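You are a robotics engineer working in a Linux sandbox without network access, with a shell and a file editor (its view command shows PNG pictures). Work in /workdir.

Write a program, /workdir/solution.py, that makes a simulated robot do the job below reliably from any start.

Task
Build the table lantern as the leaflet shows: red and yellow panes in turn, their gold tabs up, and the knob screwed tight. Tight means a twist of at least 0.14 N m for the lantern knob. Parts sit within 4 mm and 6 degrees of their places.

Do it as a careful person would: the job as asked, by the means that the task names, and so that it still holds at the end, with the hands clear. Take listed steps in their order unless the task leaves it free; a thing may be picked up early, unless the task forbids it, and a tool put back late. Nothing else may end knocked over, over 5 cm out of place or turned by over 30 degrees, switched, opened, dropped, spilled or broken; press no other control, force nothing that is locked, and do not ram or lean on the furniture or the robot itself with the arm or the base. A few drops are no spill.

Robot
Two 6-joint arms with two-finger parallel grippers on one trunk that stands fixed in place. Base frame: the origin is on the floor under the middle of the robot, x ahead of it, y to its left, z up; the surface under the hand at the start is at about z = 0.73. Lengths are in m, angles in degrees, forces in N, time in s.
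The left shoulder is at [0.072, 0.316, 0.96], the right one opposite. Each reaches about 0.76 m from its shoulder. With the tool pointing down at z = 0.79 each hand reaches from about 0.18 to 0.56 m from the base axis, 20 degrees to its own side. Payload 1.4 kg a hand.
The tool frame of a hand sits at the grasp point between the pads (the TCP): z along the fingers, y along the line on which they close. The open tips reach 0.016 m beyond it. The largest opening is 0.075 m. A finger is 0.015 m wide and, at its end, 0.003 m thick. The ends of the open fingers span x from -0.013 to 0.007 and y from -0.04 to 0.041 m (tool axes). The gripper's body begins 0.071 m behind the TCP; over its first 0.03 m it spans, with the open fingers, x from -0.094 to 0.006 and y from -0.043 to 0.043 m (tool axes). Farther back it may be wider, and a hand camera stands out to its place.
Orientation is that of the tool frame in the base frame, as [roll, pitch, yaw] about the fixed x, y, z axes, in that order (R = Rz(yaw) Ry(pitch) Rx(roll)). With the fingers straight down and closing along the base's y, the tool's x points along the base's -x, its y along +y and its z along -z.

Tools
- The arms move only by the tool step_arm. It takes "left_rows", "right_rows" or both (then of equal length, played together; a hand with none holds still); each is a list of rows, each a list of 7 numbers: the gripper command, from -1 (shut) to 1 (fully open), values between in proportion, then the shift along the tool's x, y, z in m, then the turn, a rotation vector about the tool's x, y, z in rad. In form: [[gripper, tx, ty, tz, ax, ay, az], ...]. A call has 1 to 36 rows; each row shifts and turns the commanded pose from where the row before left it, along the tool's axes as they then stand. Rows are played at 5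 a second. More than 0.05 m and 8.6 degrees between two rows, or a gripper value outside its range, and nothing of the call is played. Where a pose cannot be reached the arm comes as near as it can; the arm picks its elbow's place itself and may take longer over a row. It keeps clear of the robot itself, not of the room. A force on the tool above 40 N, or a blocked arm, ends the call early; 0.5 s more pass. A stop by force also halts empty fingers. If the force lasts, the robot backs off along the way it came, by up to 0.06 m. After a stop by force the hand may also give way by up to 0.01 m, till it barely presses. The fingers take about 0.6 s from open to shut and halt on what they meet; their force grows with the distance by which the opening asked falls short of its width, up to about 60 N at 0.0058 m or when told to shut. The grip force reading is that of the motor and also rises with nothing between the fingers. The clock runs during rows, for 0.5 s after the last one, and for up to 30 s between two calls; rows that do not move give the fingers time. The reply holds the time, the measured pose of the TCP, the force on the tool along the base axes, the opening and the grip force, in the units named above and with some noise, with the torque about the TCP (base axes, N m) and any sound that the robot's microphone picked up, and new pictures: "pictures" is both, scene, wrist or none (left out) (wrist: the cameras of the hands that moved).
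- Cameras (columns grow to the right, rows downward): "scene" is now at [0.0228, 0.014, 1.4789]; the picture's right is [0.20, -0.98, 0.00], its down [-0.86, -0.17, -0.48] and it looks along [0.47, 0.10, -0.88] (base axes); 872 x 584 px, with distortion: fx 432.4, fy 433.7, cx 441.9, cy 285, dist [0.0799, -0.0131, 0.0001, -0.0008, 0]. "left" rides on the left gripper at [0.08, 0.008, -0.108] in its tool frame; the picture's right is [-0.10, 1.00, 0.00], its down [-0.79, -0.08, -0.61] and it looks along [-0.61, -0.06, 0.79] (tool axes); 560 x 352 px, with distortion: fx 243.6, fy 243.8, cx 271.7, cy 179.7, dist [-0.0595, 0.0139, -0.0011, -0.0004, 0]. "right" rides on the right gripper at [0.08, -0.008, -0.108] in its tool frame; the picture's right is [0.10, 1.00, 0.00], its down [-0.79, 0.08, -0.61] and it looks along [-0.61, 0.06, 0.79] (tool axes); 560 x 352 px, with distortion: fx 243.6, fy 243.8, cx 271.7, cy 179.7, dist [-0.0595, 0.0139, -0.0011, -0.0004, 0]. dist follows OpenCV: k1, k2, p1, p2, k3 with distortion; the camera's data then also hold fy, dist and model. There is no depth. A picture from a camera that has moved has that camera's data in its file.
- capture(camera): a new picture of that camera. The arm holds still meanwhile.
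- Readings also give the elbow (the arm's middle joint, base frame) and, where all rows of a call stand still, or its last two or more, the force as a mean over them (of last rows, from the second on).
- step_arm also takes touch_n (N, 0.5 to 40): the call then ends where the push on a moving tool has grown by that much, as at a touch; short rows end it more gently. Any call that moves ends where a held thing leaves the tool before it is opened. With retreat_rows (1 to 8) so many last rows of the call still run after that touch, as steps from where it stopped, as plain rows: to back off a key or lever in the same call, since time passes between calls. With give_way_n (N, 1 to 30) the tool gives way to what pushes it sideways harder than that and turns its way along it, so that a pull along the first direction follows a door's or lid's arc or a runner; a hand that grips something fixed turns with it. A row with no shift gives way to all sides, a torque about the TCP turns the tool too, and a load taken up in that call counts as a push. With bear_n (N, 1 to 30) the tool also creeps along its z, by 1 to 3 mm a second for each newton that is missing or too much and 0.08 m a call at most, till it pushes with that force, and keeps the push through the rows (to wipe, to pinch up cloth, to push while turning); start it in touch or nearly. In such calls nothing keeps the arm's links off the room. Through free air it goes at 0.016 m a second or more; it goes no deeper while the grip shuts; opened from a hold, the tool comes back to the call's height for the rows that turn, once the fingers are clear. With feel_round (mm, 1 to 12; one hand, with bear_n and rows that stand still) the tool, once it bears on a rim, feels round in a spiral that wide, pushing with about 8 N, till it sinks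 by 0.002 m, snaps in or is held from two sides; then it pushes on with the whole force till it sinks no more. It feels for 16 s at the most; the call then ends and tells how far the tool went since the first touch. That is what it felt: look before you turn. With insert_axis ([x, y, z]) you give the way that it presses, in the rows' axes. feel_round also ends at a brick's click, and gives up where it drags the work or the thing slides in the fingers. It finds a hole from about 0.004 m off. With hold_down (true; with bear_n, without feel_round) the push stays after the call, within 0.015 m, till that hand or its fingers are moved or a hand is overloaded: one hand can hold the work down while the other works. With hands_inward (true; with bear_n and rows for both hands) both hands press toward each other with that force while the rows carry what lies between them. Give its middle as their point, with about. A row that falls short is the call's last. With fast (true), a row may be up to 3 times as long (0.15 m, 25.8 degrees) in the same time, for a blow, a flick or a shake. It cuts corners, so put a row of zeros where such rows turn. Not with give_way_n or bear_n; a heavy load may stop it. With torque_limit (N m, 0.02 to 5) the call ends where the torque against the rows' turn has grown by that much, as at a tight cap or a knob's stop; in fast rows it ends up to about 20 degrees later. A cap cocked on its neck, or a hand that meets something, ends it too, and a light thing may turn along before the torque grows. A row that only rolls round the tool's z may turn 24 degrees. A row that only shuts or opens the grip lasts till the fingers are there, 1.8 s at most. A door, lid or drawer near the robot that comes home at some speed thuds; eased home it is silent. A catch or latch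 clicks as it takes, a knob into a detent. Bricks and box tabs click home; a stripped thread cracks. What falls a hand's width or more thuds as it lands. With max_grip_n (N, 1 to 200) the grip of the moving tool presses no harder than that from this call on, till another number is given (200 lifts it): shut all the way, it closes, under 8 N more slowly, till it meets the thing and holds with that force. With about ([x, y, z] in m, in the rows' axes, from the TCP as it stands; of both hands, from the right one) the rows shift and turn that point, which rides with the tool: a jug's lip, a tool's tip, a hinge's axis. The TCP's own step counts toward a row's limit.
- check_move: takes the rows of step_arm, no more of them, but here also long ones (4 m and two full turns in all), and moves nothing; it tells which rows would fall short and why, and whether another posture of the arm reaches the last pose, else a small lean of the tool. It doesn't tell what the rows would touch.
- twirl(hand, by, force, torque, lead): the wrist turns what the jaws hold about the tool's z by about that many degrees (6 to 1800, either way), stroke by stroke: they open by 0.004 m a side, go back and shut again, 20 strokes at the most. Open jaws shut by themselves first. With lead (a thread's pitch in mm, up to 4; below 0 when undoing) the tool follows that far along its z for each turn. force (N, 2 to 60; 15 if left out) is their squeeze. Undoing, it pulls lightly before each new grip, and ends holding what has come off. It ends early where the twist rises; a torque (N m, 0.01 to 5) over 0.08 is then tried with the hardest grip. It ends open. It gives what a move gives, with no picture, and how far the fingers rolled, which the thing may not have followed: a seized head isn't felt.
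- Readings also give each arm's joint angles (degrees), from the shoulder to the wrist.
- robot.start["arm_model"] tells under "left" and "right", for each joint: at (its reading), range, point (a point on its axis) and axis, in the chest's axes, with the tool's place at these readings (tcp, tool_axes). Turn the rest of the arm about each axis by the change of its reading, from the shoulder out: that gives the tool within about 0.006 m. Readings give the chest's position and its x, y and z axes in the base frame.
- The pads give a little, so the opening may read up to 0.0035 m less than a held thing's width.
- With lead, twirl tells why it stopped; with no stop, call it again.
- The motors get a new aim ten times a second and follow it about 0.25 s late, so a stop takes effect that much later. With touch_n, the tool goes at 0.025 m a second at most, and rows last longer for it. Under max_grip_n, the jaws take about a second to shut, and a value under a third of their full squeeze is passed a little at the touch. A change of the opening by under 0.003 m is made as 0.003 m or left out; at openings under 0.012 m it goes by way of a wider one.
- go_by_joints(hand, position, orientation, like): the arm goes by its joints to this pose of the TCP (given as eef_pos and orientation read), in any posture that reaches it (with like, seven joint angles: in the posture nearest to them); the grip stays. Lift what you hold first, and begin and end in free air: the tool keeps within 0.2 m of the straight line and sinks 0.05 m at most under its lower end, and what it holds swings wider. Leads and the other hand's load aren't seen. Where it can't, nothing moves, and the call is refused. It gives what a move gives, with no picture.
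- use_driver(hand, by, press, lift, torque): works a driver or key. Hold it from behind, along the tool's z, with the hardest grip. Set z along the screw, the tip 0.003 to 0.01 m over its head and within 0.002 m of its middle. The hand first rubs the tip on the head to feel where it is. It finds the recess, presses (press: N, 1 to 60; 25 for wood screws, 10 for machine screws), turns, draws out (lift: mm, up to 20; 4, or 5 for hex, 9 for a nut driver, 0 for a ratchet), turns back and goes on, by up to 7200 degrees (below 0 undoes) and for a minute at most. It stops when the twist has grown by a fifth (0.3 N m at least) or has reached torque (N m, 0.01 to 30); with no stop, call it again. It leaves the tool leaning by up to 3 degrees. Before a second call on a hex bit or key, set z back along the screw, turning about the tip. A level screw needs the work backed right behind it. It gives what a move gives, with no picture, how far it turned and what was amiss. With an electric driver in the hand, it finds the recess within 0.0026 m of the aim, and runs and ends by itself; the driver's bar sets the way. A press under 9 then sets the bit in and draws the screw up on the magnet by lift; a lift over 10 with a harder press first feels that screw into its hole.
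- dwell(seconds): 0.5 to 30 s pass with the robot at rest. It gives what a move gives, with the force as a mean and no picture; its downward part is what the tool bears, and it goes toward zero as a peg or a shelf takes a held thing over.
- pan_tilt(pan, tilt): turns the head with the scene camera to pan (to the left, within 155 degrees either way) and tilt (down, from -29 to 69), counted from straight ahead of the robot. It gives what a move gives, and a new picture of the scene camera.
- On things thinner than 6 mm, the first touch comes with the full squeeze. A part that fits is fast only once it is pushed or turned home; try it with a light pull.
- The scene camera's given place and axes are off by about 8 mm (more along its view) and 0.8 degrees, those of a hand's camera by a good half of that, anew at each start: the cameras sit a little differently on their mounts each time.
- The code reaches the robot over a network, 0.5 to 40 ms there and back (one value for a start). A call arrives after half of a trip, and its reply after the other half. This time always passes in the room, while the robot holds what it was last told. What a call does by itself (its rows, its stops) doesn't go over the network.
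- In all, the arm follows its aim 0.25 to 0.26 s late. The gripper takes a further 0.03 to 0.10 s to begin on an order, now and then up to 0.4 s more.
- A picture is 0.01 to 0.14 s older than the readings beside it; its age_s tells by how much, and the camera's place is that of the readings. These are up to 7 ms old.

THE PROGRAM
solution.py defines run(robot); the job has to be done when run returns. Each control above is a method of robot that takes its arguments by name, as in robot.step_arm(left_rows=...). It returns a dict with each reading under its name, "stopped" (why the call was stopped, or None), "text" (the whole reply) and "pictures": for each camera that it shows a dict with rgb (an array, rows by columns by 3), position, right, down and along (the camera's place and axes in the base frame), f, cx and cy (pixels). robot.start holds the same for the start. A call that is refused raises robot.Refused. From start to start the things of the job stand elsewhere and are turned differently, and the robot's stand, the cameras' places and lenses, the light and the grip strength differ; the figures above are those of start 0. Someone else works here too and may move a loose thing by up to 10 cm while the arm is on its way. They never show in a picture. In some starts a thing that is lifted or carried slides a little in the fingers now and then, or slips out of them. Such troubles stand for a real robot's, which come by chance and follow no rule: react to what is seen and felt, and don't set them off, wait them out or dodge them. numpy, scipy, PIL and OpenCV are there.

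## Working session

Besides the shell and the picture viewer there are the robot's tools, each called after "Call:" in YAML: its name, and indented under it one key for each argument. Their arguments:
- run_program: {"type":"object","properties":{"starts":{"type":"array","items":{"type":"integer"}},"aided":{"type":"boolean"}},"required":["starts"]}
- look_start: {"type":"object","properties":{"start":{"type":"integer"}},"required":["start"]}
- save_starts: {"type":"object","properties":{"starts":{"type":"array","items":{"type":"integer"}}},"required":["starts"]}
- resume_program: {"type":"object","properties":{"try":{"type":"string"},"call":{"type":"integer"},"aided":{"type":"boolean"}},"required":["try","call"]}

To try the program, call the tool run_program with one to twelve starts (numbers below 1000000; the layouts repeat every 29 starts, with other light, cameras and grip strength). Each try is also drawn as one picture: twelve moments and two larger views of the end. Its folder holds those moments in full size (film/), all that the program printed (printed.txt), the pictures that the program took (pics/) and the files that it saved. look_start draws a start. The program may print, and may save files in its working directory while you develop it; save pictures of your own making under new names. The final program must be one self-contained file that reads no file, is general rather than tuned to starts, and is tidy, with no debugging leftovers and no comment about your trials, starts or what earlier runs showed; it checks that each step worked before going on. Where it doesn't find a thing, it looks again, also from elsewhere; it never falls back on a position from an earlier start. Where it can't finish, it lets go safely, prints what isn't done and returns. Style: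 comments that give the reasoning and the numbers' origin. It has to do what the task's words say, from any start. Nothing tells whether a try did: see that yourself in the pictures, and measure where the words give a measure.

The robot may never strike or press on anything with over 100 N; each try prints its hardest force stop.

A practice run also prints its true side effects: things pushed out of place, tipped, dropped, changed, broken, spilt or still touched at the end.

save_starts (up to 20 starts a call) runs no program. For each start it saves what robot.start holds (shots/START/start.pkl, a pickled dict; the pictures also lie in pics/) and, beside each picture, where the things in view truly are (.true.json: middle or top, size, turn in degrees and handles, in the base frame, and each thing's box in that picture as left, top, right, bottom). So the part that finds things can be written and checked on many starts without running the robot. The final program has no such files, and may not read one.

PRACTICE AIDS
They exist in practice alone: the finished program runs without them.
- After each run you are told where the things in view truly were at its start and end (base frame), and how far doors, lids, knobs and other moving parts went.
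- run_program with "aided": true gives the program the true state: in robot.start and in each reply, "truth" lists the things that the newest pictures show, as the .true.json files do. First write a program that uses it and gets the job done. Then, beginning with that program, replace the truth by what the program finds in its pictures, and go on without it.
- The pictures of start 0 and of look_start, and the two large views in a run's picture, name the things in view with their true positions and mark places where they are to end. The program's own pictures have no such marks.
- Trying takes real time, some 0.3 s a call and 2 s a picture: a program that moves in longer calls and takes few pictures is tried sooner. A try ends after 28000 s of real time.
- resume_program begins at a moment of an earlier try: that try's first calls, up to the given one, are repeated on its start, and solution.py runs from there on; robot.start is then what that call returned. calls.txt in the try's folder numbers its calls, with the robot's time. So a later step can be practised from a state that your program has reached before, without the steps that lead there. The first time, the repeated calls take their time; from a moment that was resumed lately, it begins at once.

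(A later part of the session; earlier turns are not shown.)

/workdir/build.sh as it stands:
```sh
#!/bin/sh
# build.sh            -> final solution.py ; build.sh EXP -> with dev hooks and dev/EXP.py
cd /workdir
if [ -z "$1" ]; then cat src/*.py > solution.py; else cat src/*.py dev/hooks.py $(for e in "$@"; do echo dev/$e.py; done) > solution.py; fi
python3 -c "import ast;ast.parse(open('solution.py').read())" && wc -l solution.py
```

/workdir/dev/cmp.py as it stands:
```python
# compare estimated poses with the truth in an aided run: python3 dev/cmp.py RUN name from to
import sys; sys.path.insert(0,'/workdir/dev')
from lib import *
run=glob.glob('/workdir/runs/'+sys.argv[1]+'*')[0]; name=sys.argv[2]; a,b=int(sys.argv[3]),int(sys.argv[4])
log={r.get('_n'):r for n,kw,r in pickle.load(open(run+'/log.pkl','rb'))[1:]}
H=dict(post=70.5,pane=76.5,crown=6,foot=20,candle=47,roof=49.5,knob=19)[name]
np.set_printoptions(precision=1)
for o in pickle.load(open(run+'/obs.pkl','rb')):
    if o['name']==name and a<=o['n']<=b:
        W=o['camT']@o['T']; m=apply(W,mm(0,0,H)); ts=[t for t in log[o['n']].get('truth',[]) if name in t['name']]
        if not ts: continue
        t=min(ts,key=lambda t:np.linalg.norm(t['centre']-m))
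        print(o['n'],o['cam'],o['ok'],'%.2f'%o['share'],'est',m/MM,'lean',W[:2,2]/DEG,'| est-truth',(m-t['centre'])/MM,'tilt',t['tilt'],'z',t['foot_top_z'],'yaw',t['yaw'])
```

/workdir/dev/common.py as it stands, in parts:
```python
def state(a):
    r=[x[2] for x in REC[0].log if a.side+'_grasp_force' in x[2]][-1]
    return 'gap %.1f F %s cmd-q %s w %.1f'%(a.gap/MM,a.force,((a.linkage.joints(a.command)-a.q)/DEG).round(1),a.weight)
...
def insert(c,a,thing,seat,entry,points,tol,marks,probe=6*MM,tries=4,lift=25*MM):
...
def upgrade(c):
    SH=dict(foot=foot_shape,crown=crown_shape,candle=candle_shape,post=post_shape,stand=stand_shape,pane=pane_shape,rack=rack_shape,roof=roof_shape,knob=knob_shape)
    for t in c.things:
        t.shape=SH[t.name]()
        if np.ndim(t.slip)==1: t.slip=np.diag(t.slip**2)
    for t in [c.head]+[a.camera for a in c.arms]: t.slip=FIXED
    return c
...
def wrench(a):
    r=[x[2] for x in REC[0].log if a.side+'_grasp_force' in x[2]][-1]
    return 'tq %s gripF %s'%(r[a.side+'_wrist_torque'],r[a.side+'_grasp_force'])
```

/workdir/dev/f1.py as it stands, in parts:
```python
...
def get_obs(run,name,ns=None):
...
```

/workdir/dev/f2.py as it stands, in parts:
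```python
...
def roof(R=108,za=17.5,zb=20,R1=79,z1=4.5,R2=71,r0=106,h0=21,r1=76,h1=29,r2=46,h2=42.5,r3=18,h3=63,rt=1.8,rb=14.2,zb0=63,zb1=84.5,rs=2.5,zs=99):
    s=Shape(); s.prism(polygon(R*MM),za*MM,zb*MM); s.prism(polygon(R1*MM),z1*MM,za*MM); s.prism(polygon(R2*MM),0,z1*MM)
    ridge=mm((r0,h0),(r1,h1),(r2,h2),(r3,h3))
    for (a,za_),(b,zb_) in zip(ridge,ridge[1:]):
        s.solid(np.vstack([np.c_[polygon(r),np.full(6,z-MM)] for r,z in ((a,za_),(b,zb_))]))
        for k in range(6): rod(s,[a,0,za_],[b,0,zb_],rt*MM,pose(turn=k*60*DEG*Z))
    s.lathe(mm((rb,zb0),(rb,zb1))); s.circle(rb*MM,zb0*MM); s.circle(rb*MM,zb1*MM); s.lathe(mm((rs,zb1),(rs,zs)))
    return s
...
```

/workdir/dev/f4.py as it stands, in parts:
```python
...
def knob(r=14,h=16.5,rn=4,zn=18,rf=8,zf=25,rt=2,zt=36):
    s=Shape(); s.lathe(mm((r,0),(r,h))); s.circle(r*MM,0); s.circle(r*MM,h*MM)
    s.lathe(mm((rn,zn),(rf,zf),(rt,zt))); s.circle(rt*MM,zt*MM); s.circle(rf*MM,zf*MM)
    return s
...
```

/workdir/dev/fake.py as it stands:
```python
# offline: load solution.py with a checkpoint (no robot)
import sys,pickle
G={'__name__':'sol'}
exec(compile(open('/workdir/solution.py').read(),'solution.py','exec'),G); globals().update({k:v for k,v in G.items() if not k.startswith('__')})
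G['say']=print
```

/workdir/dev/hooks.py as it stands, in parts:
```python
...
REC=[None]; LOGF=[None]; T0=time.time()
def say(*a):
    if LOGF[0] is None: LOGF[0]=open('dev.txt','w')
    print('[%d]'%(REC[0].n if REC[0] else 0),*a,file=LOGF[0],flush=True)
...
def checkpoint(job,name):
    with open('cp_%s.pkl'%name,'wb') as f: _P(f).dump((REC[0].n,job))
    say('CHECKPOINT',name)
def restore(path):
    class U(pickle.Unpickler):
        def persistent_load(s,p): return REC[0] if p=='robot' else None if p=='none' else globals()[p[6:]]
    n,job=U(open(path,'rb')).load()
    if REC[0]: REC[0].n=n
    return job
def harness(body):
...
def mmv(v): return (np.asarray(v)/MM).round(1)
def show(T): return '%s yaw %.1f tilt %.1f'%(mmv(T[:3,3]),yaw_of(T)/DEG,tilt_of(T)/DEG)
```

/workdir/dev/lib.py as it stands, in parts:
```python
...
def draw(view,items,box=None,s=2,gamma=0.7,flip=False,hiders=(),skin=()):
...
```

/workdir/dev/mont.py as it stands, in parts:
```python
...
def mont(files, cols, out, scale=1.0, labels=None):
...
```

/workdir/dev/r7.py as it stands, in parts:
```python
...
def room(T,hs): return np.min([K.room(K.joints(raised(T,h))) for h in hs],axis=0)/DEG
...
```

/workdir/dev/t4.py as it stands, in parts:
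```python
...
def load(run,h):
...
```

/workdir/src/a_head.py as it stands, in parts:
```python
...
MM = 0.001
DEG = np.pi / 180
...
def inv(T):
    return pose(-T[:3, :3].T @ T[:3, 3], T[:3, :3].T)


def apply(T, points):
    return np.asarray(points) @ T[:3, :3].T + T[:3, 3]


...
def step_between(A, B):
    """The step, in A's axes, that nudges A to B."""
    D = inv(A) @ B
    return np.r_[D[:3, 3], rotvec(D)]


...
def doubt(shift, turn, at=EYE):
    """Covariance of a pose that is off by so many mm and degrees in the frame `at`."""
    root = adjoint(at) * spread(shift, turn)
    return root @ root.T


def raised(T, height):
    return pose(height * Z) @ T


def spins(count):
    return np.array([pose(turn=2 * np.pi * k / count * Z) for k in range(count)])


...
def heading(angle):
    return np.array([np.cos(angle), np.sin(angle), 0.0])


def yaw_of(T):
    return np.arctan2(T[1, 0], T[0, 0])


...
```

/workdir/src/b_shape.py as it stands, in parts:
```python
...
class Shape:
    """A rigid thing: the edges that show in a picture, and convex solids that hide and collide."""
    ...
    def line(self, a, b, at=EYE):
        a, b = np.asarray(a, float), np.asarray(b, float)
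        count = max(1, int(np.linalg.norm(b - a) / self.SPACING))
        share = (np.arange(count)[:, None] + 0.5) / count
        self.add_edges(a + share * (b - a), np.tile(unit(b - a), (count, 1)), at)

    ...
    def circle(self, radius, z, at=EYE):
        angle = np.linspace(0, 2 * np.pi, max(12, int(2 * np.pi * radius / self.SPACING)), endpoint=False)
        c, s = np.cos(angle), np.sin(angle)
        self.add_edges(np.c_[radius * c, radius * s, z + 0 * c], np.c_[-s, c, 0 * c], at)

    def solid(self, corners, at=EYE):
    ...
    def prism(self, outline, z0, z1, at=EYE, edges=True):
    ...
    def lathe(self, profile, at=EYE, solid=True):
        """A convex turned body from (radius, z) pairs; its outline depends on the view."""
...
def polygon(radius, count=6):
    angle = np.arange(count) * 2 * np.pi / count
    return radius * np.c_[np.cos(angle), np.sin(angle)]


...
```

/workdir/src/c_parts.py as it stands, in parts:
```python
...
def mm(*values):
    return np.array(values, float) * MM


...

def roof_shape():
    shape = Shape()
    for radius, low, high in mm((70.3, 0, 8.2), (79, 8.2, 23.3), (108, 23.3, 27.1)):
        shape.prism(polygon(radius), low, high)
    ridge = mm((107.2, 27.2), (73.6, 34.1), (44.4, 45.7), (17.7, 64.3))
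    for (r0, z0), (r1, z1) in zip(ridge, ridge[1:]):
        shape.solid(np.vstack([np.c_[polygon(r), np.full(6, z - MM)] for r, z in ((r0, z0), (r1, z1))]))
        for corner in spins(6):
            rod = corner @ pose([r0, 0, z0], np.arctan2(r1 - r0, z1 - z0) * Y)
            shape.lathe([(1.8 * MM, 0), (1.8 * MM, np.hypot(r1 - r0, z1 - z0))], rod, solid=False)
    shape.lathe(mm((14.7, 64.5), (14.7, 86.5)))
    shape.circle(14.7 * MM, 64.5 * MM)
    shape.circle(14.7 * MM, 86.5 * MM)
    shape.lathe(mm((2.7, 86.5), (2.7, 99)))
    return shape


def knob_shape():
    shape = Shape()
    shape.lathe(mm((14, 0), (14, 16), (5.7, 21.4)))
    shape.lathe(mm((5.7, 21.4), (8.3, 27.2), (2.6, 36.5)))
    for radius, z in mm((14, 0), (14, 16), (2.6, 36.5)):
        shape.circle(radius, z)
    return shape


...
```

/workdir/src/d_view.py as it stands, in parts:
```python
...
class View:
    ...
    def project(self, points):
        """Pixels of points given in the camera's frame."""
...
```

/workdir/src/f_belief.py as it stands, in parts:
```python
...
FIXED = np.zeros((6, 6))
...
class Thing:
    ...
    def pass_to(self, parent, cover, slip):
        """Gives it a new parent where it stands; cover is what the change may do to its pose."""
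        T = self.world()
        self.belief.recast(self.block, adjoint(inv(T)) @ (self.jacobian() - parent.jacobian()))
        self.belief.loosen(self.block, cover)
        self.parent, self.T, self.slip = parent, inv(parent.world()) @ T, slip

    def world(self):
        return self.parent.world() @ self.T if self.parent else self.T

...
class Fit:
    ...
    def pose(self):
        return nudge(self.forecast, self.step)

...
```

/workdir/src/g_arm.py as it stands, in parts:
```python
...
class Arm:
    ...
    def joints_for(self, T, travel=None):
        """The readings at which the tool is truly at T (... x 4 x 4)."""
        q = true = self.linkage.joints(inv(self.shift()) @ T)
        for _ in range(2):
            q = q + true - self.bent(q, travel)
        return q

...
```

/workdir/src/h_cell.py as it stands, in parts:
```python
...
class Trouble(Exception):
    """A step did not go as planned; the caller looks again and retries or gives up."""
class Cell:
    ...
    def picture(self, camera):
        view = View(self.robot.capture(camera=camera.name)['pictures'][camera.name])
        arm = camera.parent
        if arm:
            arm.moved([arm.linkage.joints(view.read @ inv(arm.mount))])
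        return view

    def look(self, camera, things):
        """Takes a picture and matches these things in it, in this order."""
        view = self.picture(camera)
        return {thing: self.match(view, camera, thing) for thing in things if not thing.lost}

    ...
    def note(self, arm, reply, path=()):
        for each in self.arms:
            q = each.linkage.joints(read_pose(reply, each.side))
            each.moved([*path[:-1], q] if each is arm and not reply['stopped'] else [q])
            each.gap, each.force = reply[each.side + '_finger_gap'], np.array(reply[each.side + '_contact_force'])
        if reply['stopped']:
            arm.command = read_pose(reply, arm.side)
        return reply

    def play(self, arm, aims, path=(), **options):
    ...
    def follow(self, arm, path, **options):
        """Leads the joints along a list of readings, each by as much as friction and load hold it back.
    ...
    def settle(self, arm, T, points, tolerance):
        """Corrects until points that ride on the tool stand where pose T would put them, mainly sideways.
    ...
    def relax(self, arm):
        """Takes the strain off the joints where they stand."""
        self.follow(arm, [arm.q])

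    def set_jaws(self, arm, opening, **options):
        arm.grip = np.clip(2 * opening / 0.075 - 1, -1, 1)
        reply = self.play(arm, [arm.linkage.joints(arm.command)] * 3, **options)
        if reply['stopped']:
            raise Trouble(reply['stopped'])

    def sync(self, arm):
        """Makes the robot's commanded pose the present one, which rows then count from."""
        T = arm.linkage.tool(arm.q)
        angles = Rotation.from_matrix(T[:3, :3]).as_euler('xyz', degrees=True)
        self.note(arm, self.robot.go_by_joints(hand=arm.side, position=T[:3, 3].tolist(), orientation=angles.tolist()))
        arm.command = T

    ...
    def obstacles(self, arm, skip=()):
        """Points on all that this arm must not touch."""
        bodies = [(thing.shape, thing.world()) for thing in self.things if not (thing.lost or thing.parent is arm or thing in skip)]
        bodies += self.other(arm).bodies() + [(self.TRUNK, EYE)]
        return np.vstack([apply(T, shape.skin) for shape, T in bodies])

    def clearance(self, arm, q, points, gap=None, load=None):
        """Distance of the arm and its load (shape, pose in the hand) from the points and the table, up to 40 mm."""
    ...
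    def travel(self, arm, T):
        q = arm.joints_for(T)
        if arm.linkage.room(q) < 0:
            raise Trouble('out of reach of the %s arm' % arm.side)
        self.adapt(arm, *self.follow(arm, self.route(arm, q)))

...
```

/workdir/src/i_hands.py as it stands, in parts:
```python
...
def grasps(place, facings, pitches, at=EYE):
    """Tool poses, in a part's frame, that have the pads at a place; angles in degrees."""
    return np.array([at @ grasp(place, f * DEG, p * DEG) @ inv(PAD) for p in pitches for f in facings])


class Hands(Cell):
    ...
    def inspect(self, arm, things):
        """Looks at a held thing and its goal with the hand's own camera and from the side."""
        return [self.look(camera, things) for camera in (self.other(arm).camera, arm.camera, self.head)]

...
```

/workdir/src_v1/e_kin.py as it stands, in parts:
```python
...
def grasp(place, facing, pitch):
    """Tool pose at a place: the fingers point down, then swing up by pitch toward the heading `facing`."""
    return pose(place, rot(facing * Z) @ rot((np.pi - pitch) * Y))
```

```bash
cd /workdir && cut -c1-190 runs/018_start27/dev.txt | grep -v "see .* foot\|see .* crown"; python3 dev/cmp.py 018 knob 500 600; python3 - <<'E'
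import sys; sys.path.insert(0,'/workdir/dev')
from f1 import *
obs=[o for o in get_obs('018','roof') if o[3]['cam']!='scene']
ims=[]
for v,T,h,o in obs:
    u=v.project(apply(T,mm(0,0,103))); r=0.035*v.focal[0]/apply(T,mm(0,0,103))[2]
    ims.append(draw(v,[],[u[0]-r,u[1]-r,u[0]+r,u[1]+r],s=int(170/r),flip=True))
mont(ims,6,'/workdir/view/a.png',labels=[o[3]['n'] for o in obs])
E
```

```text
[526]    see right knob True share 0.83 len 209 b -0.40 step [-0.4 -1.  -0.2 -0.1  0.  -0.1] sd [1.3 1.1 0.7 0.2 0.2 0.2]
[528]    see right knob True share 0.77 len 211 b -0.40 step [ 0.1  0.3 -0.3  0.   0.   0. ] sd [0.8 0.7 0.6 0.2 0.2 0.2]
[534] gap 27.0 F [ 0.4  0.1 -3.8] cmd-q [-0.  -0.6 -0.7 -0.2  0.1  0. ] w 0.5 tq [-0.04, -0.01, 0.06] gripF 16.3
[534] q [ 44.71  28.55  63.8   65.09 -31.63 -55.34]
[539]    see right roof True share 0.70 len 1067 b -0.03 step [-0.5  0.3  1.2 -0.1  0.   0.4] sd [1.4 1.5 1.  0.3 0.4 1.5]
[539]    see right knob True share 0.79 len 153 b -0.28 step [ 0.4  0.3 -0.3  0.1  0.3  0. ] sd [1.1 1.1 0.7 1.2 1.4 1. ]
[540]    see scene roof True share 0.75 len 1090 b 0.05 step [-0.3 -0.  -0.1  0.1  0.  -0.4] sd [0.7 0.8 0.5 0.2 0.2 0.3]
[543]    see right roof True share 0.68 len 1066 b -0.06 step [-0.5 -0.5  0.5 -0.1  0.1 -0. ] sd [0.6 0.7 0.6 0.2 0.2 0.2]
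[543]    see right knob True share 0.81 len 152 b -0.05 step [ 1.8 -1.  -1.   0.   0.8  0. ] sd [0.8 0.5 0.4 0.8 1.  1. ]
[544]    see scene roof True share 0.75 len 1068 b 0.05 step [-0.  -0.  -0.1  0.  -0.  -0.2] sd [0.4 0.4 0.4 0.2 0.2 0.2]
[549] above [-0.3 -0.5  3.4] [  1.3   0.8 -48.1]
[551]    see right roof True share 0.69 len 1102 b -0.13 step [-0.3 -0.2  0.1 -0.   0.1  0. ] sd [0.5 0.7 0.6 0.2 0.2 0.2]
[551]    see right knob True share 0.70 len 154 b -0.08 step [ 0.9 -0.5 -0.3 -0.2 -0.1  0. ] sd [1.9 1.  0.8 1.  1.4 1.8]
[552]    see scene roof True share 0.76 len 1063 b 0.05 step [-0.  -0.  -0.1  0.  -0.  -0.1] sd [0.3 0.3 0.4 0.2 0.1 0.2]
[552] above [-0.4 -0.9  3.4] [  1.3   0.8 -48. ]
[552] CHECKPOINT above
[553] probe -0.003 [-1.1 -1.5 -0.4] [ -0.6   0.2 -47.9] gap 27.0 F [4.8 4.8 2.1] cmd-q [-0.4 -1.2  1.  -1.4 -0.7 -0.2] w 1.0 tq [-0.09, -0.03, -0.01] gripF 15.9
[555]    see right roof True share 0.70 len 1104 b -0.05 step [-0.  -0.8  0.  -0.1  0.  -0. ] sd [0.6 0.7 0.6 0.2 0.2 0.2]
[555]    see right knob True share 0.74 len 154 b -0.10 step [ 0.5 -0.2 -0.2 -0.1 -0.   0. ] sd [1.6 0.8 0.6 0.8 1.  1.8]
[556]    see scene roof True share 0.81 len 1054 b 0.07 step [ 0.5 -0.6 -1.  -0.3 -0.3 -0.4] sd [0.3 0.3 0.4 0.1 0.1 0.1]
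[556]     [-1.2 -2.1 -0. ] [ -0.4  -0.1 -47.5]
[557] probe -0.007 [-2.4 -3.1 -0.8] [ -1.1   0.2 -47.5] gap 27.0 F [4.9 4.  2.9] cmd-q [-0.3 -0.9  1.2 -1.1 -0.2  0. ] w 1.0 tq [-0.09, 0.01, -0.05] gripF 16.5
[559]    see right roof True share 0.68 len 1097 b -0.09 step [-0.4 -0.1  0.2  0.2  0.4  0.3] sd [1.4 1.2 3.1 0.5 0.5 0.4]
[559]    see right knob True share 0.70 len 155 b -0.02 step [ 0.4 -0.2 -0.1 -0.1 -0.1  0. ] sd [1.4 0.7 0.6 0.6 0.8 1.8]
[560]    see scene roof True share 0.81 len 1056 b 0.04 step [ 0.1 -0.  -0.1  0.  -0.1 -0.1] sd [0.4 0.4 0.6 0.2 0.2 0.2]
[560]     [-2.2 -3.2 -0.5] [ -1.4   0.4 -47.7]
[560] CHECKPOINT on
[561] turn [6.3 0.  1.8] gap 27.0 F [0.5 0.2 0.3] cmd-q [ 0.1 -1.   0.6 -1.   0.6  0.2] w 1.0 tq [-0.04, 0.08, 0.04] gripF 16.0
[562] turn [ 7.6 -2.5  4.5] gap 27.0 F [4.4 4.3 1.7] cmd-q [ 0.2 -0.8  0.6 -1.2  0.7  0.7] w 1.0 tq [-0.05, 0.04, 0.07] gripF 15.7
[563] turn [ 6.8 -4.9  4.8] gap 27.0 F [-2.4 -5.2 -3.1] cmd-q [ 0.2  0.8 -0.5 -0.2  0.9  0.3] w 1.0 tq [0.08, 0.0, 0.08] gripF 16.2
[564] turn [ 3.7 -6.3  4.7] gap 27.0 F [-2.4 -6.2 -2.5] cmd-q [ 0.   0.7 -0.4 -0.5  0.8  0.3] w 1.0 tq [0.03, 0.0, 0.04] gripF 15.8
[566]    see right roof True share 0.77 len 1044 b -0.27 step [-0.3 -0.6  0.  -0.1  0.1  0.3] sd [1.1 1.3 1.  0.3 0.3 0.2]
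[566]    see right knob True share 0.84 len 156 b -0.46 step [ 0.2  0.1  0.4 -1.1 -1.9  0. ] sd [1.3 0.7 0.5 0.6 0.7 1.8]
[567]    see scene roof True share 0.90 len 434 b 0.08 step [ 0.1  0.2  0.9  1.4 -0.2  1.2] sd [0.3 0.3 0.6 0.2 0.2 0.2]
[567]     [ 4.6 -3.5  4.5]
[567] CHECKPOINT turned
[567] END real 106 s, cpu 9 s
543 right True 0.81 est [ 349.4   62.6 1012.6] lean [-0.5  0.6] | est-truth [-1.6  1.6  0.6] tilt 1 z [0.994, 1.03] yaw 2.0
551 right True 0.70 est [ 349.8   60.7 1010. ] lean [-0.3  1.5] | est-truth [-1.2  1.7 -0. ] tilt 1 z [0.992, 1.028] yaw 2.0
555 right True 0.74 est [ 350.4   60.9 1006.3] lean [-0.3 -0.3] | est-truth [-0.6  1.9  0.3] tilt 1 z [0.988, 1.024] yaw 2.0
559 right True 0.70 est [ 351.4   61.9 1005.8] lean [-0.9 -1. ] | est-truth [-0.6  1.9 -0.2] tilt 2 z [0.987, 1.024] yaw 2.0
566 right True 0.84 est [ 355.7   58.5 1011.5] lean [-4.5  1.1] | est-truth [1.7 0.5 0.5] tilt 3 z [0.992, 1.03] yaw -105.0
```

View /workdir/view/a.png

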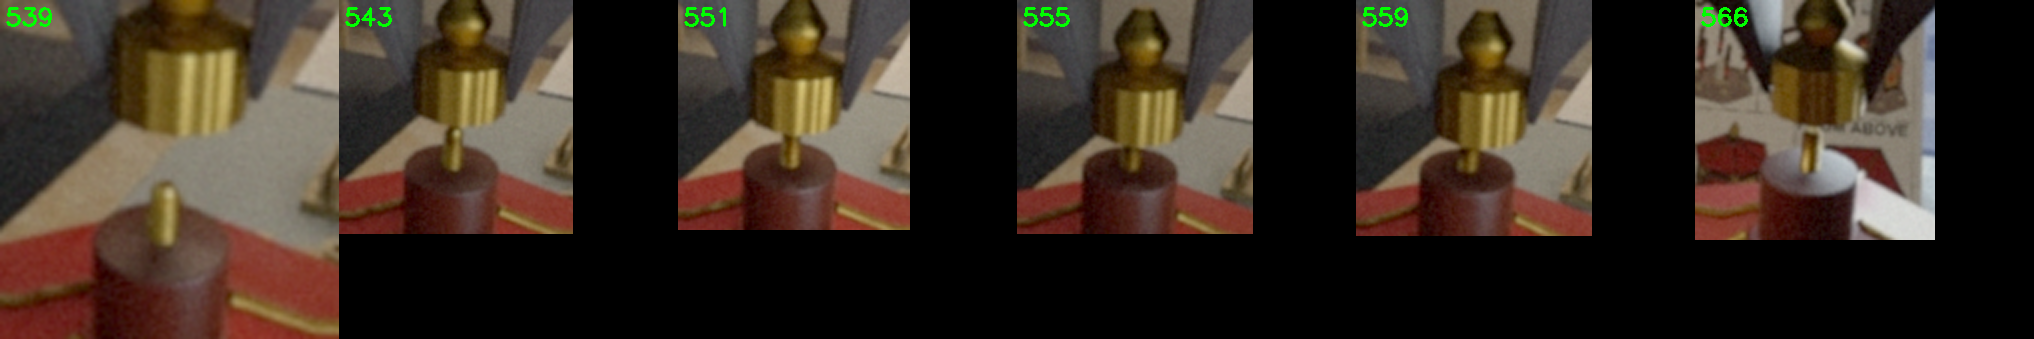

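```bash
cd /workdir && cat >> dev/common.py <<'E'
def spy(c,arm,target,cands,clear=30*MM):
    points=c.obstacles(arm); out=[]
    for facing,distance,dip in cands:
        sight=np.cos(dip*DEG)*heading(facing*DEG)-np.sin(dip*DEG)*Z
        T=grasp(target-distance*sight,facing*DEG,(72-dip)*DEG)@pose(-arm.mount[:3,3])
        q=arm.joints_for(T)
        if arm.linkage.room(q)>3*DEG and c.clearance(arm,q,points,0.075)>clear: out.append((T,(facing,distance,dip)))
    return out
E
./build.sh aided common e10 && python3 - <<'E'
exec(open('dev/fake.py').read())
c=upgrade(restore('/workdir/runs/018_start27/cp_above.pkl')); L,R=c.arms; a=R
tg=(c.roof.world()@pose(0.099*Z))[:3,3]
print(show(a.world()))
o=spy(c,L,tg,[(f,d,p) for p in (-20,-10,0,10,20,30) for d in (0.18,0.21,0.24,0.27,0.3,0.35) for f in (-90,-70,-50,-30,-10,10)]); print([x[1] for x in o])
T=a.world(); P=c.knob.world()[:3,3]
for ang in (25,45): print(ang,[a.linkage.room(a.joints_for(raised(pose(P)@pose(turn=ang*DEG*X)@pose(-P)@T,h)))/DEG for h in (0,.04,.06)])
E
```

```text
1404 solution.py
[ 352.6   53.3 1011.2] yaw -74.6 tilt 145.7
[(-70, 0.18, -20), (-50, 0.18, -20), (-70, 0.21, -20), (-70, 0.24, -20), (-70, 0.18, -10), (-90, 0.21, -10), (10, 0.21, -10), (-10, 0.24, -10), (-50, 0.27, -10), (-30, 0.27, -10), (-70, 0.3, -10), (-90, 0.21, 0), (-10, 0.21, 0), (10, 0.21, 0), (-90, 0.24, 0), (-10, 0.24, 0), (10, 0.24, 0), (-10, 0.27, 0), (-70, 0.3, 0), (-50, 0.3, 0), (-90, 0.21, 10), (-70, 0.21, 10), (-50, 0.21, 10), (-90, 0.24, 10), (-10, 0.24, 10), (-10, 0.27, 10), (-70, 0.3, 10), (-10, 0.3, 10), (-90, 0.24, 20), (-70, 0.24, 20), (-50, 0.24, 20), (-30, 0.24, 20), (-90, 0.27, 20), (-70, 0.27, 20), (-10, 0.27, 20), (-70, 0.3, 20), (-10, 0.3, 20), (-70, 0.27, 30), (-50, 0.27, 30), (-30, 0.27, 30), (-70, 0.3, 30), (-30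, 0.3, 30), (-10, 0.3, 30)]
25 [np.float64(27.542896523657717), np.float64(24.57139361928705), np.float64(22.85530797197826)]
45 [np.float64(21.872166237290653), np.float64(21.839592626629237), np.float64(21.823350264781272)]
```

```bash
cd /workdir && cat > dev/e11.py <<'E'
def body(robot):
    c=upgrade(restore('/workdir/runs/018_start27/cp_above.pkl')); L,R=c.arms; a=R; k=c.knob
    stud=lambda: c.roof.world()@pose(0.099*Z)
    T=a.world(); P=k.world()[:3,3]; want=pose(turn=yaw_of(k.world())*Z)
    c.line(a,raised(T,0.03)); c.line(a,raised(pose(P)@pose(turn=50*DEG*X)@pose(-P)@T,0.04))
    o=spy(c,L,k.world()[:3,3],[(f,d,p) for p in (-20,-10,0) for d in (0.17,0.19,0.21,0.24) for f in (-70,-60,-80,-50,-90)],25*MM); say(o[0][1])
    c.travel(L,o[0][0]); c.look(L.camera,[c.roof,k])
    o=spy(c,L,stud()[:3,3],[(f,d,p) for p in (10,20,0) for d in (0.21,0.24,0.27,0.3) for f in (-10,0,10,-20)]); say(o[0][1])
    c.travel(L,o[0][0])
    c.line(a,raised(T,0.03)); a.weight=0.3
    tool=lambda h: pose(stud()[:3,3]+h*Z)@want@inv(k.T)
    rel=lambda: mmv(k.world()[:3,3]-stud()[:3,3])
    c.line(a,tool(0.006),4*MM); c.inspect(a,[c.crown,c.roof,k]); say('high',rel())
    c.settle(a,tool(0.002),apply(k.T,O),0.4*MM); say('above',rel()); c.inspect(a,[c.roof,k]); say('above',rel())
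    c.settle(a,tool(0.001),apply(k.T,O),0.4*MM); say('above',rel())
    checkpoint(c,'above')
    for h in (-0.002,-0.005,-0.008):
        c.line(a,tool(h),2*MM,free=False); say('probe',h,rel(),state(a),wrench(a)); c.inspect(a,[c.roof,k]); say('   ',rel())
    checkpoint(c,'on')
run=harness(body)
E
./build.sh aided common e11
```

```text
1399 solution.py
```

Call:
resume_program:
  try: "018_start27"
  call: 552
  aided: true

```text
start 27: the program ran to its end; ended at 1026 s after 34 calls; force stops 0; side effects: ln knob is still touched; picture: runs/019_start27/film.png
truly, at the start (base frame, m): lantern foot middle [0.399, 0.136, 0.75], turned -92.0 degrees; battery candle middle [0.544, 0.077, 0.777], turned 3.0 degrees; lantern post middle [0.305, 0.367, 0.82], turned -163.0 degrees; lantern post middle [0.358, 0.383, 0.82], turned -163.0 degrees; lantern post middle [0.41, 0.4, 0.82], turned -163.0 degrees; lantern post middle [0.321, 0.315, 0.82], turned -163.0 degrees; lantern post middle [0.374, 0.332, 0.82], turned -163.0 degrees; lantern post middle [0.426, 0.348, 0.82], turned -163.0 degrees; fish pane middle [0.336, 0.507, 0.82], turned -94.0 degrees; blossom pane middle [0.384, 0.504, 0.82], turned -94.0 degrees; fish pane middle [0.483, 0.497, 0.82], turned -94.0 degrees; blossom pane middle [0.436, 0.5, 0.82], turned -94.0 degrees; fish pane middle [0.533, 0.494, 0.82], turned -94.0 degrees; blossom pane middle [0.583, 0.491, 0.82], turned -94.0 degrees; crown frame middle [0.34, -0.144, 0.736], turned -71.0 degrees; lantern roof middle [0.583, -0.159, 0.779], turned -6.0 degrees
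truly, at the end (base frame, m): lantern foot middle [0.351, 0.059, 0.75], turned -72.0 degrees; lantern post middle [0.294, -0.005, 0.827], turned 154.0 degrees; lantern post middle [0.268, 0.076, 0.827], turned 168.0 degrees; blossom pane middle [0.281, 0.037, 0.832], turned 108.0 degrees; fish pane middle [0.297, 0.109, 0.832], turned -132.0 degrees; crown frame middle [0.352, 0.059, 0.891], turned -72.0 degrees; lantern roof middle [0.351, 0.058, 0.938], turned 48.0 degrees; lantern knob middle [0.351, 0.058, 0.999], turned 2.0 degrees; post holder middle [0.366, 0.357, 0.746], turned -73.0 degrees; lantern leaflet middle [0.7, 0.176, 0.863], turned -87.0 degrees
```

```bash
cd /workdir && cut -c1-190 runs/019_start27/dev.txt | grep -v "see .* foot\|see .* crown\|see scene"; python3 dev/cmp.py 019 knob 500 600; python3 - <<'E'
import sys; sys.path.insert(0,'/workdir/dev')
from f1 import *
obs=[o for o in get_obs('019','knob') if o[3]['cam']!='scene']
ims=[]
for v,T,h,o in obs:
    u=v.project(apply(T,mm(0,0,2))); r=0.03*v.focal[0]/apply(T,mm(0,0,2))[2]
    ims.append(draw(v,[],[u[0]-r,u[1]-r,u[0]+r,u[1]+r],s=int(170/r),flip=True))
mont(ims,6,'/workdir/view/a.png',labels=[o[3]['n'] for o in obs])
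E
```

```text
[554] (-70, 0.17, -20)
[556]    see left knob True share 0.90 len 104 b -0.11 step [ 0.1  0.7  0.3  0.1 -0.1 -0. ] sd [1.9 1.6 1.3 0.8 1.1 1.8]
[556] (-10, 0.21, 10)
[560]    see left roof True share 0.67 len 651 b -0.39 step [-0.8 -1.2 -0.6  0.4 -0.1  1.2] sd [1.2 0.9 1.  0.2 0.2 0.2]
[561]    see right roof True share 0.72 len 1076 b 0.10 step [ 0.5  0.4  1.2 -0.4  0.2 -0.7] sd [1.7 2.1 1.5 0.4 0.4 0.5]
[561]    see right knob True share 0.81 len 155 b -0.07 step [ 0.3 -0.2 -0.1 -0.2  0.1  0. ] sd [1.1 0.6 0.5 0.7 0.9 1.8]
[562] high [-1.8  2.6  6.2]
[570] above [-0.6  0.2  2. ]
[571]    see left roof True share 0.68 len 661 b -0.30 step [-0.7 -0.4  1.2 -1.3 -0.3  0.2] sd [1.9 2.1 4.3 1.6 2.  0.7]
[572]    see right roof True share 0.71 len 1119 b 0.03 step [-0.4  0.3 -0.8 -0.2  0.7 -0.4] sd [1.  1.2 1.  0.4 0.4 0.4]
[572]    see right knob True share 0.71 len 154 b -0.16 step [ 0.3 -0.1 -0.1  0.   0.  -0. ] sd [1.  0.6 0.4 0.6 0.8 1.8]
[573] above [-0.4  0.5  2.5]
[574] above [-0.2  0.   1.2]
[574] CHECKPOINT above
[575] probe -0.002 [-0.5  0.8 -0.3] gap 26.7 F [2.1 2.3 0.5] cmd-q [-0.5 -0.6  0.4 -0.9 -0.4 -0.2] w 0.4 tq [0.0, 0.0, -0.02] gripF 20.5
[576]    see left roof True share 0.63 len 649 b -0.48 step [-0.7  0.6  0.9 -1.1  0.1  0.5] sd [1.8 2.1 4.1 1.5 2.  0.7]
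[577]    see right roof True share 0.75 len 1089 b 0.06 step [ 0.1 -0.9  0.3 -0.4  0.2 -0.6] sd [0.9 1.1 0.9 0.4 0.4 0.4]
[577]    see right knob True share 0.72 len 155 b -0.11 step [ 0.1 -0.1 -0.  -0.1 -0.  -0. ] sd [1.  0.5 0.4 0.5 0.7 1.8]
[578]     [-0.5  1.   0.1]
[579] probe -0.005 [-0.5  1.3 -2.1] gap 26.7 F [-3.  -1.6  1. ] cmd-q [-0.3  1.   0.9 -1.2  0.7  0. ] w 0.4 tq [-0.01, -0.01, -0.01] gripF 20.1
[580]    see left roof True share 0.63 len 649 b -0.45 step [-0.7  0.5  1.3 -1.2  0.1  0.4] sd [1.8 2.1 4.1 1.5 2.  0.7]
[581]    see right roof True share 0.72 len 1081 b 0.05 step [ 0.4 -1.6 -1.3 -0.4  0.2 -0.5] sd [0.8 1.  0.8 0.4 0.4 0.4]
[581]    see right knob True share 0.74 len 155 b -0.11 step [-0.  -0.   0.  -0.1  0.  -0. ] sd [0.9 0.5 0.4 0.5 0.6 1.8]
[582]     [ 1.1  0.6 -2. ]
[583] probe -0.008 [-0.8  2.  -6.9] gap 26.7 F [ 0.7 -0.2 -1.4] cmd-q [-0.  -0.9  0.7 -1.   0.7  0.3] w 0.4 tq [0.1, -0.08, 0.01] gripF 20.7
[584]    see left roof True share 0.63 len 626 b -0.39 step [ 0.1 -0.1  0.5 -0.  -0.   0.1] sd [0.5 0.6 0.4 0.2 0.2 0.2]
[585]    see right roof True share 0.75 len 1068 b -0.00 step [ 0.4  0.5  0.8 -0.2  0.1  0. ] sd [0.5 0.6 0.5 0.2 0.2 0.2]
[585]    see right knob True share 0.71 len 155 b -0.07 step [-0.2  0.1  0.1  0.1  0.1 -0. ] sd [0.9 0.5 0.4 0.4 0.6 1.8]
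[586]     [-0.5  1.3 -7.7]
[586] CHECKPOINT on
[586] END real 111 s, cpu 11 s
556 left True 0.90 est [ 350.3   45.4 1045.3] lean [ -0.6 -42.9] | est-truth [-1.7 -0.6  1.3] tilt 50 z [1.022, 1.067] yaw 1.0
561 right True 0.81 est [ 349.9   59.7 1012.1] lean [0.  0.1] | est-truth [-1.1  1.7  0.1] tilt 1 z [0.993, 1.03] yaw 2.0
572 right True 0.71 est [ 351.4   58.  1008.2] lean [-0.   1.1] | est-truth [-1.6  2.   0.2] tilt 1 z [0.99, 1.027] yaw 2.0
577 right True 0.72 est [ 351.3   57.8 1005.9] lean [-0.2 -0.4] | est-truth [-0.7  1.8  0.9] tilt 1 z [0.987, 1.024] yaw 2.0
581 right True 0.74 est [ 351.6   58.5 1004.2] lean [-0.2 -0.5] | est-truth [-1.4  1.5 -0.8] tilt 1 z [0.986, 1.023] yaw 2.0
585 right True 0.71 est [349.7  59.9 999.5] lean [-0.  -0.3] | est-truth [-1.3  1.9  0.5] tilt 0 z [0.981, 1.017] yaw 2.0
```

View /workdir/view/a.png

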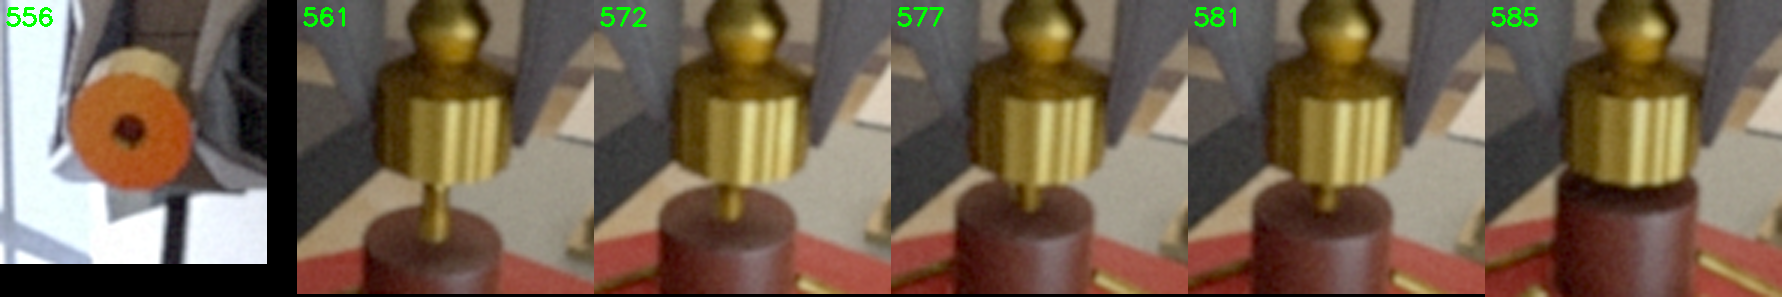

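```bash
cd /workdir
python3 - <<'E'
s=open('/workdir/src/c_parts.py').read()
a=s.index('def roof_shape'); b=s.index('def knob_shape')
s=s[:a]+'''def roof_shape(whole=True):
    """Not whole: only the boss and its stud count in a picture."""
    shape = Shape()
    for radius, low, high in mm((70.3, 0, 8.2), (79, 8.2, 23.3), (108, 23.3, 27.1)):
        shape.prism(polygon(radius), low, high, edges=whole)
    ridge = mm((107.2, 27.2), (73.6, 34.1), (44.4, 45.7), (17.7, 64.3))
    for (r0, z0), (r1, z1) in zip(ridge, ridge[1:]):
        shape.solid(np.vstack([np.c_[polygon(r), np.full(6, z - MM)] for r, z in ((r0, z0), (r1, z1))]))
        for corner in spins(6) if whole else []:
            rod = corner @ pose([r0, 0, z0], np.arctan2(r1 - r0, z1 - z0) * Y)
            shape.lathe([(1.8 * MM, 0), (1.8 * MM, np.hypot(r1 - r0, z1 - z0))], rod, solid=False)
    shape.lathe(mm((14.7, 64.5), (14.7, 86.5)))
    shape.circle(14.7 * MM, 64.5 * MM)
    shape.circle(14.7 * MM, 86.5 * MM)
    shape.lathe(mm((2.7, 86.5), (2.7, 97), (1.7, 99)))
    return shape


'''+s[b:]
open('/workdir/src/c_parts.py','w').write(s)
E
cat >> dev/common.py <<'E'
def sweep(c,a,centre,hold,a0,a1,dz0,dz1,**kw):
    n=int(abs(a1-a0)/(6*DEG))+1
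    poses=np.array([pose(centre+(dz0+s*(dz1-dz0))*Z,(a0+s*(a1-a0))*Z)@hold for s in np.arange(n+1)/n])
    c.follow(a,list(a.joints_for(poses[1:],np.sign(np.diff(a.joints_for(poses),axis=0)))),**kw)
def truth_of(name):
    for x in REC[0].log[::-1][:3]:
        for t in x[2].get('truth') or []:
            if name in t['name']: return {k:v for k,v in t.items() if k not in('name','size')}
E
cat > dev/e12.py <<'E'
def body(robot):
    c=upgrade(restore('/workdir/runs/019_start27/cp_on.pkl')); L,R=c.arms; a=R; k=c.knob
    c.roof.shape=roof_shape(False); c.roof.slip=FIXED; k.slip=FIXED
    boss=lambda: c.roof.world()@pose(0.0865*Z)
    out=np.arctan2(*(boss()[:3,3]-a.linkage.base)[1::-1]); S=55*DEG
    hold=grasps(mm(0,0,11.5),[0],[35])[0]
    rel=lambda: mmv(k.world()[:3,3]-boss()[:3,3])
    for n in range(7):
        centre=k.world()[:3,3].copy()
        for j in range(2):
            sweep(c,a,centre,hold,out+S-j*S,out-j*S,-0.001,-0.001); say('turn',n,j,rel(),state(a),wrench(a))
        c.look(a.camera,[c.roof,k]); say('   ',rel(),truth_of('knob'),truth_of('roof'))
        c.relax(a); c.set_jaws(a,0.040)
        k.pass_to(c.roof,doubt([.5,.5,.5],[1,1,0]),FIXED)
        centre=k.world()[:3,3].copy()
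        sweep(c,a,centre,hold,out-S,out+S,0,0)
        c.look(a.camera,[c.roof,k]); say('  open',rel(),truth_of('knob'))
        T=pose(k.world()[:3,3],(out+S)*Z)@hold
        say('  off',mmv(step_between(T,a.world())[:3]))
        c.settle(a,T,mm((0,0,8)),1.0*MM); c.relax(a)
        checkpoint(c,'s%d'%n)
        c.set_jaws(a,0,max_grip_n=20); k.pass_to(a,doubt([.5,1,.5],[1,1,0]),FIXED); say('  shut',state(a),wrench(a))
run=harness(body)
E
./build.sh aided common e12
```

```text
1411 solution.py
```

Call:
resume_program:
  try: "019_start27"
  call: 586
  aided: true

```text
start 27: the program ran to its end; ended at 1031 s after 4 calls; force stops 0; side effects: ln knob is still touched; picture: runs/020_start27/film.png
truly, at the start (base frame, m): lantern foot middle [0.399, 0.136, 0.75], turned -92.0 degrees; battery candle middle [0.544, 0.077, 0.777], turned 3.0 degrees; lantern post middle [0.305, 0.367, 0.82], turned -163.0 degrees; lantern post middle [0.358, 0.383, 0.82], turned -163.0 degrees; lantern post middle [0.41, 0.4, 0.82], turned -163.0 degrees; lantern post middle [0.321, 0.315, 0.82], turned -163.0 degrees; lantern post middle [0.374, 0.332, 0.82], turned -163.0 degrees; lantern post middle [0.426, 0.348, 0.82], turned -163.0 degrees; fish pane middle [0.336, 0.507, 0.82], turned -94.0 degrees; blossom pane middle [0.384, 0.504, 0.82], turned -94.0 degrees; fish pane middle [0.483, 0.497, 0.82], turned -94.0 degrees; blossom pane middle [0.436, 0.5, 0.82], turned -94.0 degrees; fish pane middle [0.533, 0.494, 0.82], turned -94.0 degrees; blossom pane middle [0.583, 0.491, 0.82], turned -94.0 degrees; crown frame middle [0.34, -0.144, 0.736], turned -71.0 degrees; lantern roof middle [0.583, -0.159, 0.779], turned -6.0 degrees
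truly, at the end (base frame, m): lantern foot middle [0.351, 0.059, 0.75], turned -72.0 degrees; lantern post middle [0.293, -0.003, 0.827], turned 154.0 degrees; lantern post middle [0.268, 0.078, 0.828], turned 167.0 degrees; blossom pane middle [0.281, 0.038, 0.833], turned 108.0 degrees; fish pane middle [0.296, 0.11, 0.832], turned -132.0 degrees; crown frame middle [0.35, 0.061, 0.891], turned -73.0 degrees; lantern roof middle [0.35, 0.061, 0.938], turned 47.0 degrees; lantern knob middle [0.35, 0.061, 0.999], turned -57.0 degrees; post holder middle [0.366, 0.357, 0.746], turned -73.0 degrees; lantern leaflet middle [0.7, 0.176, 0.863], turned -87.0 degrees
 "solution.py", line 945, in play
    reply = self.note(arm, self.robot.step_arm(**{arm.side + '_rows': rows}, **options), path[first:first + 36])
                           ~~~~~~~~~~~~~~~~~~~^^^^^^^^^^^^^^^^^^^^^^^^^^^^^^^^^^^^^^^^^
  File "solution.py", line 1217, in call
    try: r=getattr(s._r,name)(**kw)
           ~~~~~~~~~~~~~~~~~~^^^^^^
           ~~~~~~~~~~~~^^
Refused: row 1 steps farther than a row can; nothing moved
```

```bash
cd /workdir && cut -c1-250 runs/020_start27/dev.txt | head -12
```

```text
[587] turn 0 0 [0.7 3.3 4.3] gap 26.7 F [ 2.3  1.8 -0.4] cmd-q [ 0.2 -0.4  0.4 -1.2  0.7  0.6] w 0.4 tq [0.03, 0.0, 0.1] gripF 20.3
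[588] turn 0 1 [-1.5  4.5  3.8] gap 26.7 F [-1.5 -2.7 -1.2] cmd-q [  6.6  14.3 -21.5  25.4  28.3  54.3] w 0.4 tq [0.09, 0.03, 0.08] gripF 20.6
[589]    see right roof True share 0.56 len 144 b 0.24 step [-0.6  3.4 -0.2  0.1  0.1  0.4] sd [1.  1.2 1.1 0.3 0.3 0.3]
[589]    see right knob True share 0.75 len 155 b -0.11 step [-0.3  0.1  0.1 -0.   0.  -0. ] sd [0.8 0.4 0.3 0.4 0.5 1.8]
[589]     [1.1 2.8 4. ] {'centre': [0.35, 0.061, 0.999], 'yaw': -57.0, 'tilt': 0, 'foot_top_z': [0.981, 1.017]} {'centre': [0.35, 0.061, 0.938], 'yaw': 47.0, 'tilt': 0, 'foot_top_z': [0.889, 0.988]}
[590] REFUSED step_arm row 1 steps farther than a row can; nothing moved
[590] Traceback (most recent call last):
  File "solution.py", line 1256, in run
    try: body(REC[0])
         ~~~~^^^^^^^^
  File "solution.py", line 1401, in body
    c.relax(a); c.set_jaws(a,0.040)
```

```bash
cd /workdir && python3 - <<'E'
import pickle
log=pickle.load(open('runs/020_start27/log.pkl','rb'))
for n,kw,r in log[1:3]: print(n,len(kw.get('right_rows',[])),r['text'],'\n',r.keys(),'\n')
E
```

```text
step_arm 11 time_s: 1029.5
left_eef_pos: [0.2716, 0.0576, 1.0503]
left_orientation: [-167.4, 61.8, -177.6]
left_contact_force: [0.6, -1.9, 0.8]
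left_wrist_torque: [0.03, 0.04, -0.07]
left_finger_gap: 0.075
left_grasp_force: 0.0
left_joint angles: [67.4, -21.7, 0.0, 123.0, 31.2, 137.0, 40.6]
left_elbow: [0.0299, 0.3719, 1.205]
right_eef_pos: [0.3399, 0.0687, 1.0116]
right_orientation: [177.6, 39.4, -130.0]
right_contact_force: [2.3, 1.8, -0.4]
right_wrist_torque: [0.03, 0.0, 0.1]
right_finger_gap: 0.0267
right_grasp_force: 20.3
right_joint angles: [52.3, 15.9, 0.0, 85.4, 39.3, 89.0, 1.7]
right_elbow: [0.116, -0.2269, 1.2141]
right joints allow a turn about the tool's z of: [120.0, 0.0]
chest position: [0.0001, -0.0, 0.96]
chest axes: [[1.0, 0.0, 0.0], [0.0, 1.0, 0.0], [0.0, 0.0, 1.0]]
head pan, tilt: [-0.1, 58.0] 
 dict_keys(['stopped', 'text', 'time_s', 'left_eef_pos', 'left_orientation', 'left_contact_force', 'left_wrist_torque', 'left_finger_gap', 'left_grasp_force', 'left_joint angles', 'left_elbow', 'right_eef_pos', 'right_orientation', 'right_contact_force', 'right_wrist_torque', 'right_finger_gap', 'right_grasp_force', 'right_joint angles', 'right_elbow', "right joints allow a turn about the tool's z of", 'chest position', 'chest axes', 'head pan, tilt', 'truth', 'pictures', '_n']) 

step_arm 11 time_s: 1030.4
left_eef_pos: [0.2716, 0.0576, 1.0502]
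left_orientation: [-167.4, 61.8, -177.6]
left_contact_force: [0.9, -1.3, 1.2]
left_wrist_torque: [0.02, 0.04, -0.03]
left_finger_gap: 0.075
left_grasp_force: 0.1
left_joint angles: [67.4, -21.7, 0.0, 123.1, 31.2, 137.0, 40.6]
left_elbow: [0.0299, 0.3719, 1.205]
right_eef_pos: [0.3394, 0.0687, 1.011]
right_orientation: [177.3, 39.2, -133.9]
right_contact_force: [-1.5, -2.7, -1.2]
right_wrist_torque: [0.09, 0.03, 0.08]
right_finger_gap: 0.0267
right_grasp_force: 20.6
right_joint angles: [52.9, 15.9, 0.0, 85.3, 39.5, 91.6, 5.3]
right_elbow: [0.1159, -0.226, 1.214]
right hand out of reach, approached as far as the arm can: row 2 (row 2: the arm would meet the other arm; short by 0.001 m and 6.0 degrees)
right joints allow a turn about the tool's z of: [110.0, 0.0]
chest position: [0.0001, -0.0, 0.96]
chest axes: [[1.0, 0.0, 0.0], [0.0, 1.0, 0.0], [0.0, 0.0, 1.0]]
head pan, tilt: [-0.1, 58.0] 
 dict_keys(['stopped', 'text', 'time_s', 'left_eef_pos', 'left_orientation', 'left_contact_force', 'left_wrist_torque', 'left_finger_gap', 'left_grasp_force', 'left_joint angles', 'left_elbow', 'right_eef_pos', 'right_orientation', 'right_contact_force', 'right_wrist_torque', 'right_finger_gap', 'right_grasp_force', 'right_joint angles', 'right_elbow', 'right hand out of reach, approached as far as the arm can', "right joints allow a turn about the tool's z of", 'chest position', 'chest axes', 'head pan, tilt', 'truth', 'pictures', '_n']) 
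```

```bash
cd /workdir
python3 - <<'E'
s=open('/workdir/src/h_cell.py').read()
s=s.replace('''            if reply['stopped']:
                break
        return reply
''','''            if 'out of reach' in reply['text']:
                self.sync(arm)
                raise Trouble('the %s arm fell short' % arm.side)
            if reply['stopped']:
                break
        return reply
''')
open('/workdir/src/h_cell.py','w').write(s)
E
sed -i "s/    for n in range(7):/    c.park(L)\n    for n in range(7):/" dev/e12.py; ./build.sh aided common e12
```

```text
1415 solution.py
```

Call:
resume_program:
  try: "019_start27"
  call: 586
  aided: true

```text
start 27: the program ran to its end; ended at 1158 s after 77 calls; force stops 0; side effects: ln knob is still touched; picture: runs/021_start27/film.png
truly, at the start (base frame, m): lantern foot middle [0.399, 0.136, 0.75], turned -92.0 degrees; battery candle middle [0.544, 0.077, 0.777], turned 3.0 degrees; lantern post middle [0.305, 0.367, 0.82], turned -163.0 degrees; lantern post middle [0.358, 0.383, 0.82], turned -163.0 degrees; lantern post middle [0.41, 0.4, 0.82], turned -163.0 degrees; lantern post middle [0.321, 0.315, 0.82], turned -163.0 degrees; lantern post middle [0.374, 0.332, 0.82], turned -163.0 degrees; lantern post middle [0.426, 0.348, 0.82], turned -163.0 degrees; fish pane middle [0.336, 0.507, 0.82], turned -94.0 degrees; blossom pane middle [0.384, 0.504, 0.82], turned -94.0 degrees; fish pane middle [0.483, 0.497, 0.82], turned -94.0 degrees; blossom pane middle [0.436, 0.5, 0.82], turned -94.0 degrees; fish pane middle [0.533, 0.494, 0.82], turned -94.0 degrees; blossom pane middle [0.583, 0.491, 0.82], turned -94.0 degrees; crown frame middle [0.34, -0.144, 0.736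], turned -71.0 degrees; lantern roof middle [0.583, -0.159, 0.779], turned -6.0 degrees
truly, at the end (base frame, m): lantern foot middle [0.351, 0.059, 0.75], turned -72.0 degrees; lantern post middle [0.325, 0.14, 0.827], turned 120.0 degrees; lantern post middle [0.294, -0.005, 0.827], turned 153.0 degrees; lantern post middle [0.267, 0.076, 0.827], turned 166.0 degrees; blossom pane middle [0.28, 0.037, 0.832], turned 108.0 degrees; fish pane middle [0.297, 0.109, 0.832], turned -132.0 degrees; crown frame middle [0.351, 0.059, 0.891], turned -72.0 degrees; lantern roof middle [0.35, 0.059, 0.938], turned 47.0 degrees; lantern knob middle [0.35, 0.059, 0.997], turned -37.0 degrees; post holder middle [0.366, 0.357, 0.746], turned -73.0 degrees; lantern leaflet middle [0.7, 0.176, 0.863], turned -87.0 degrees; pane rack middle [0.46, 0.499, 0.75], turned -94.0 degrees
```

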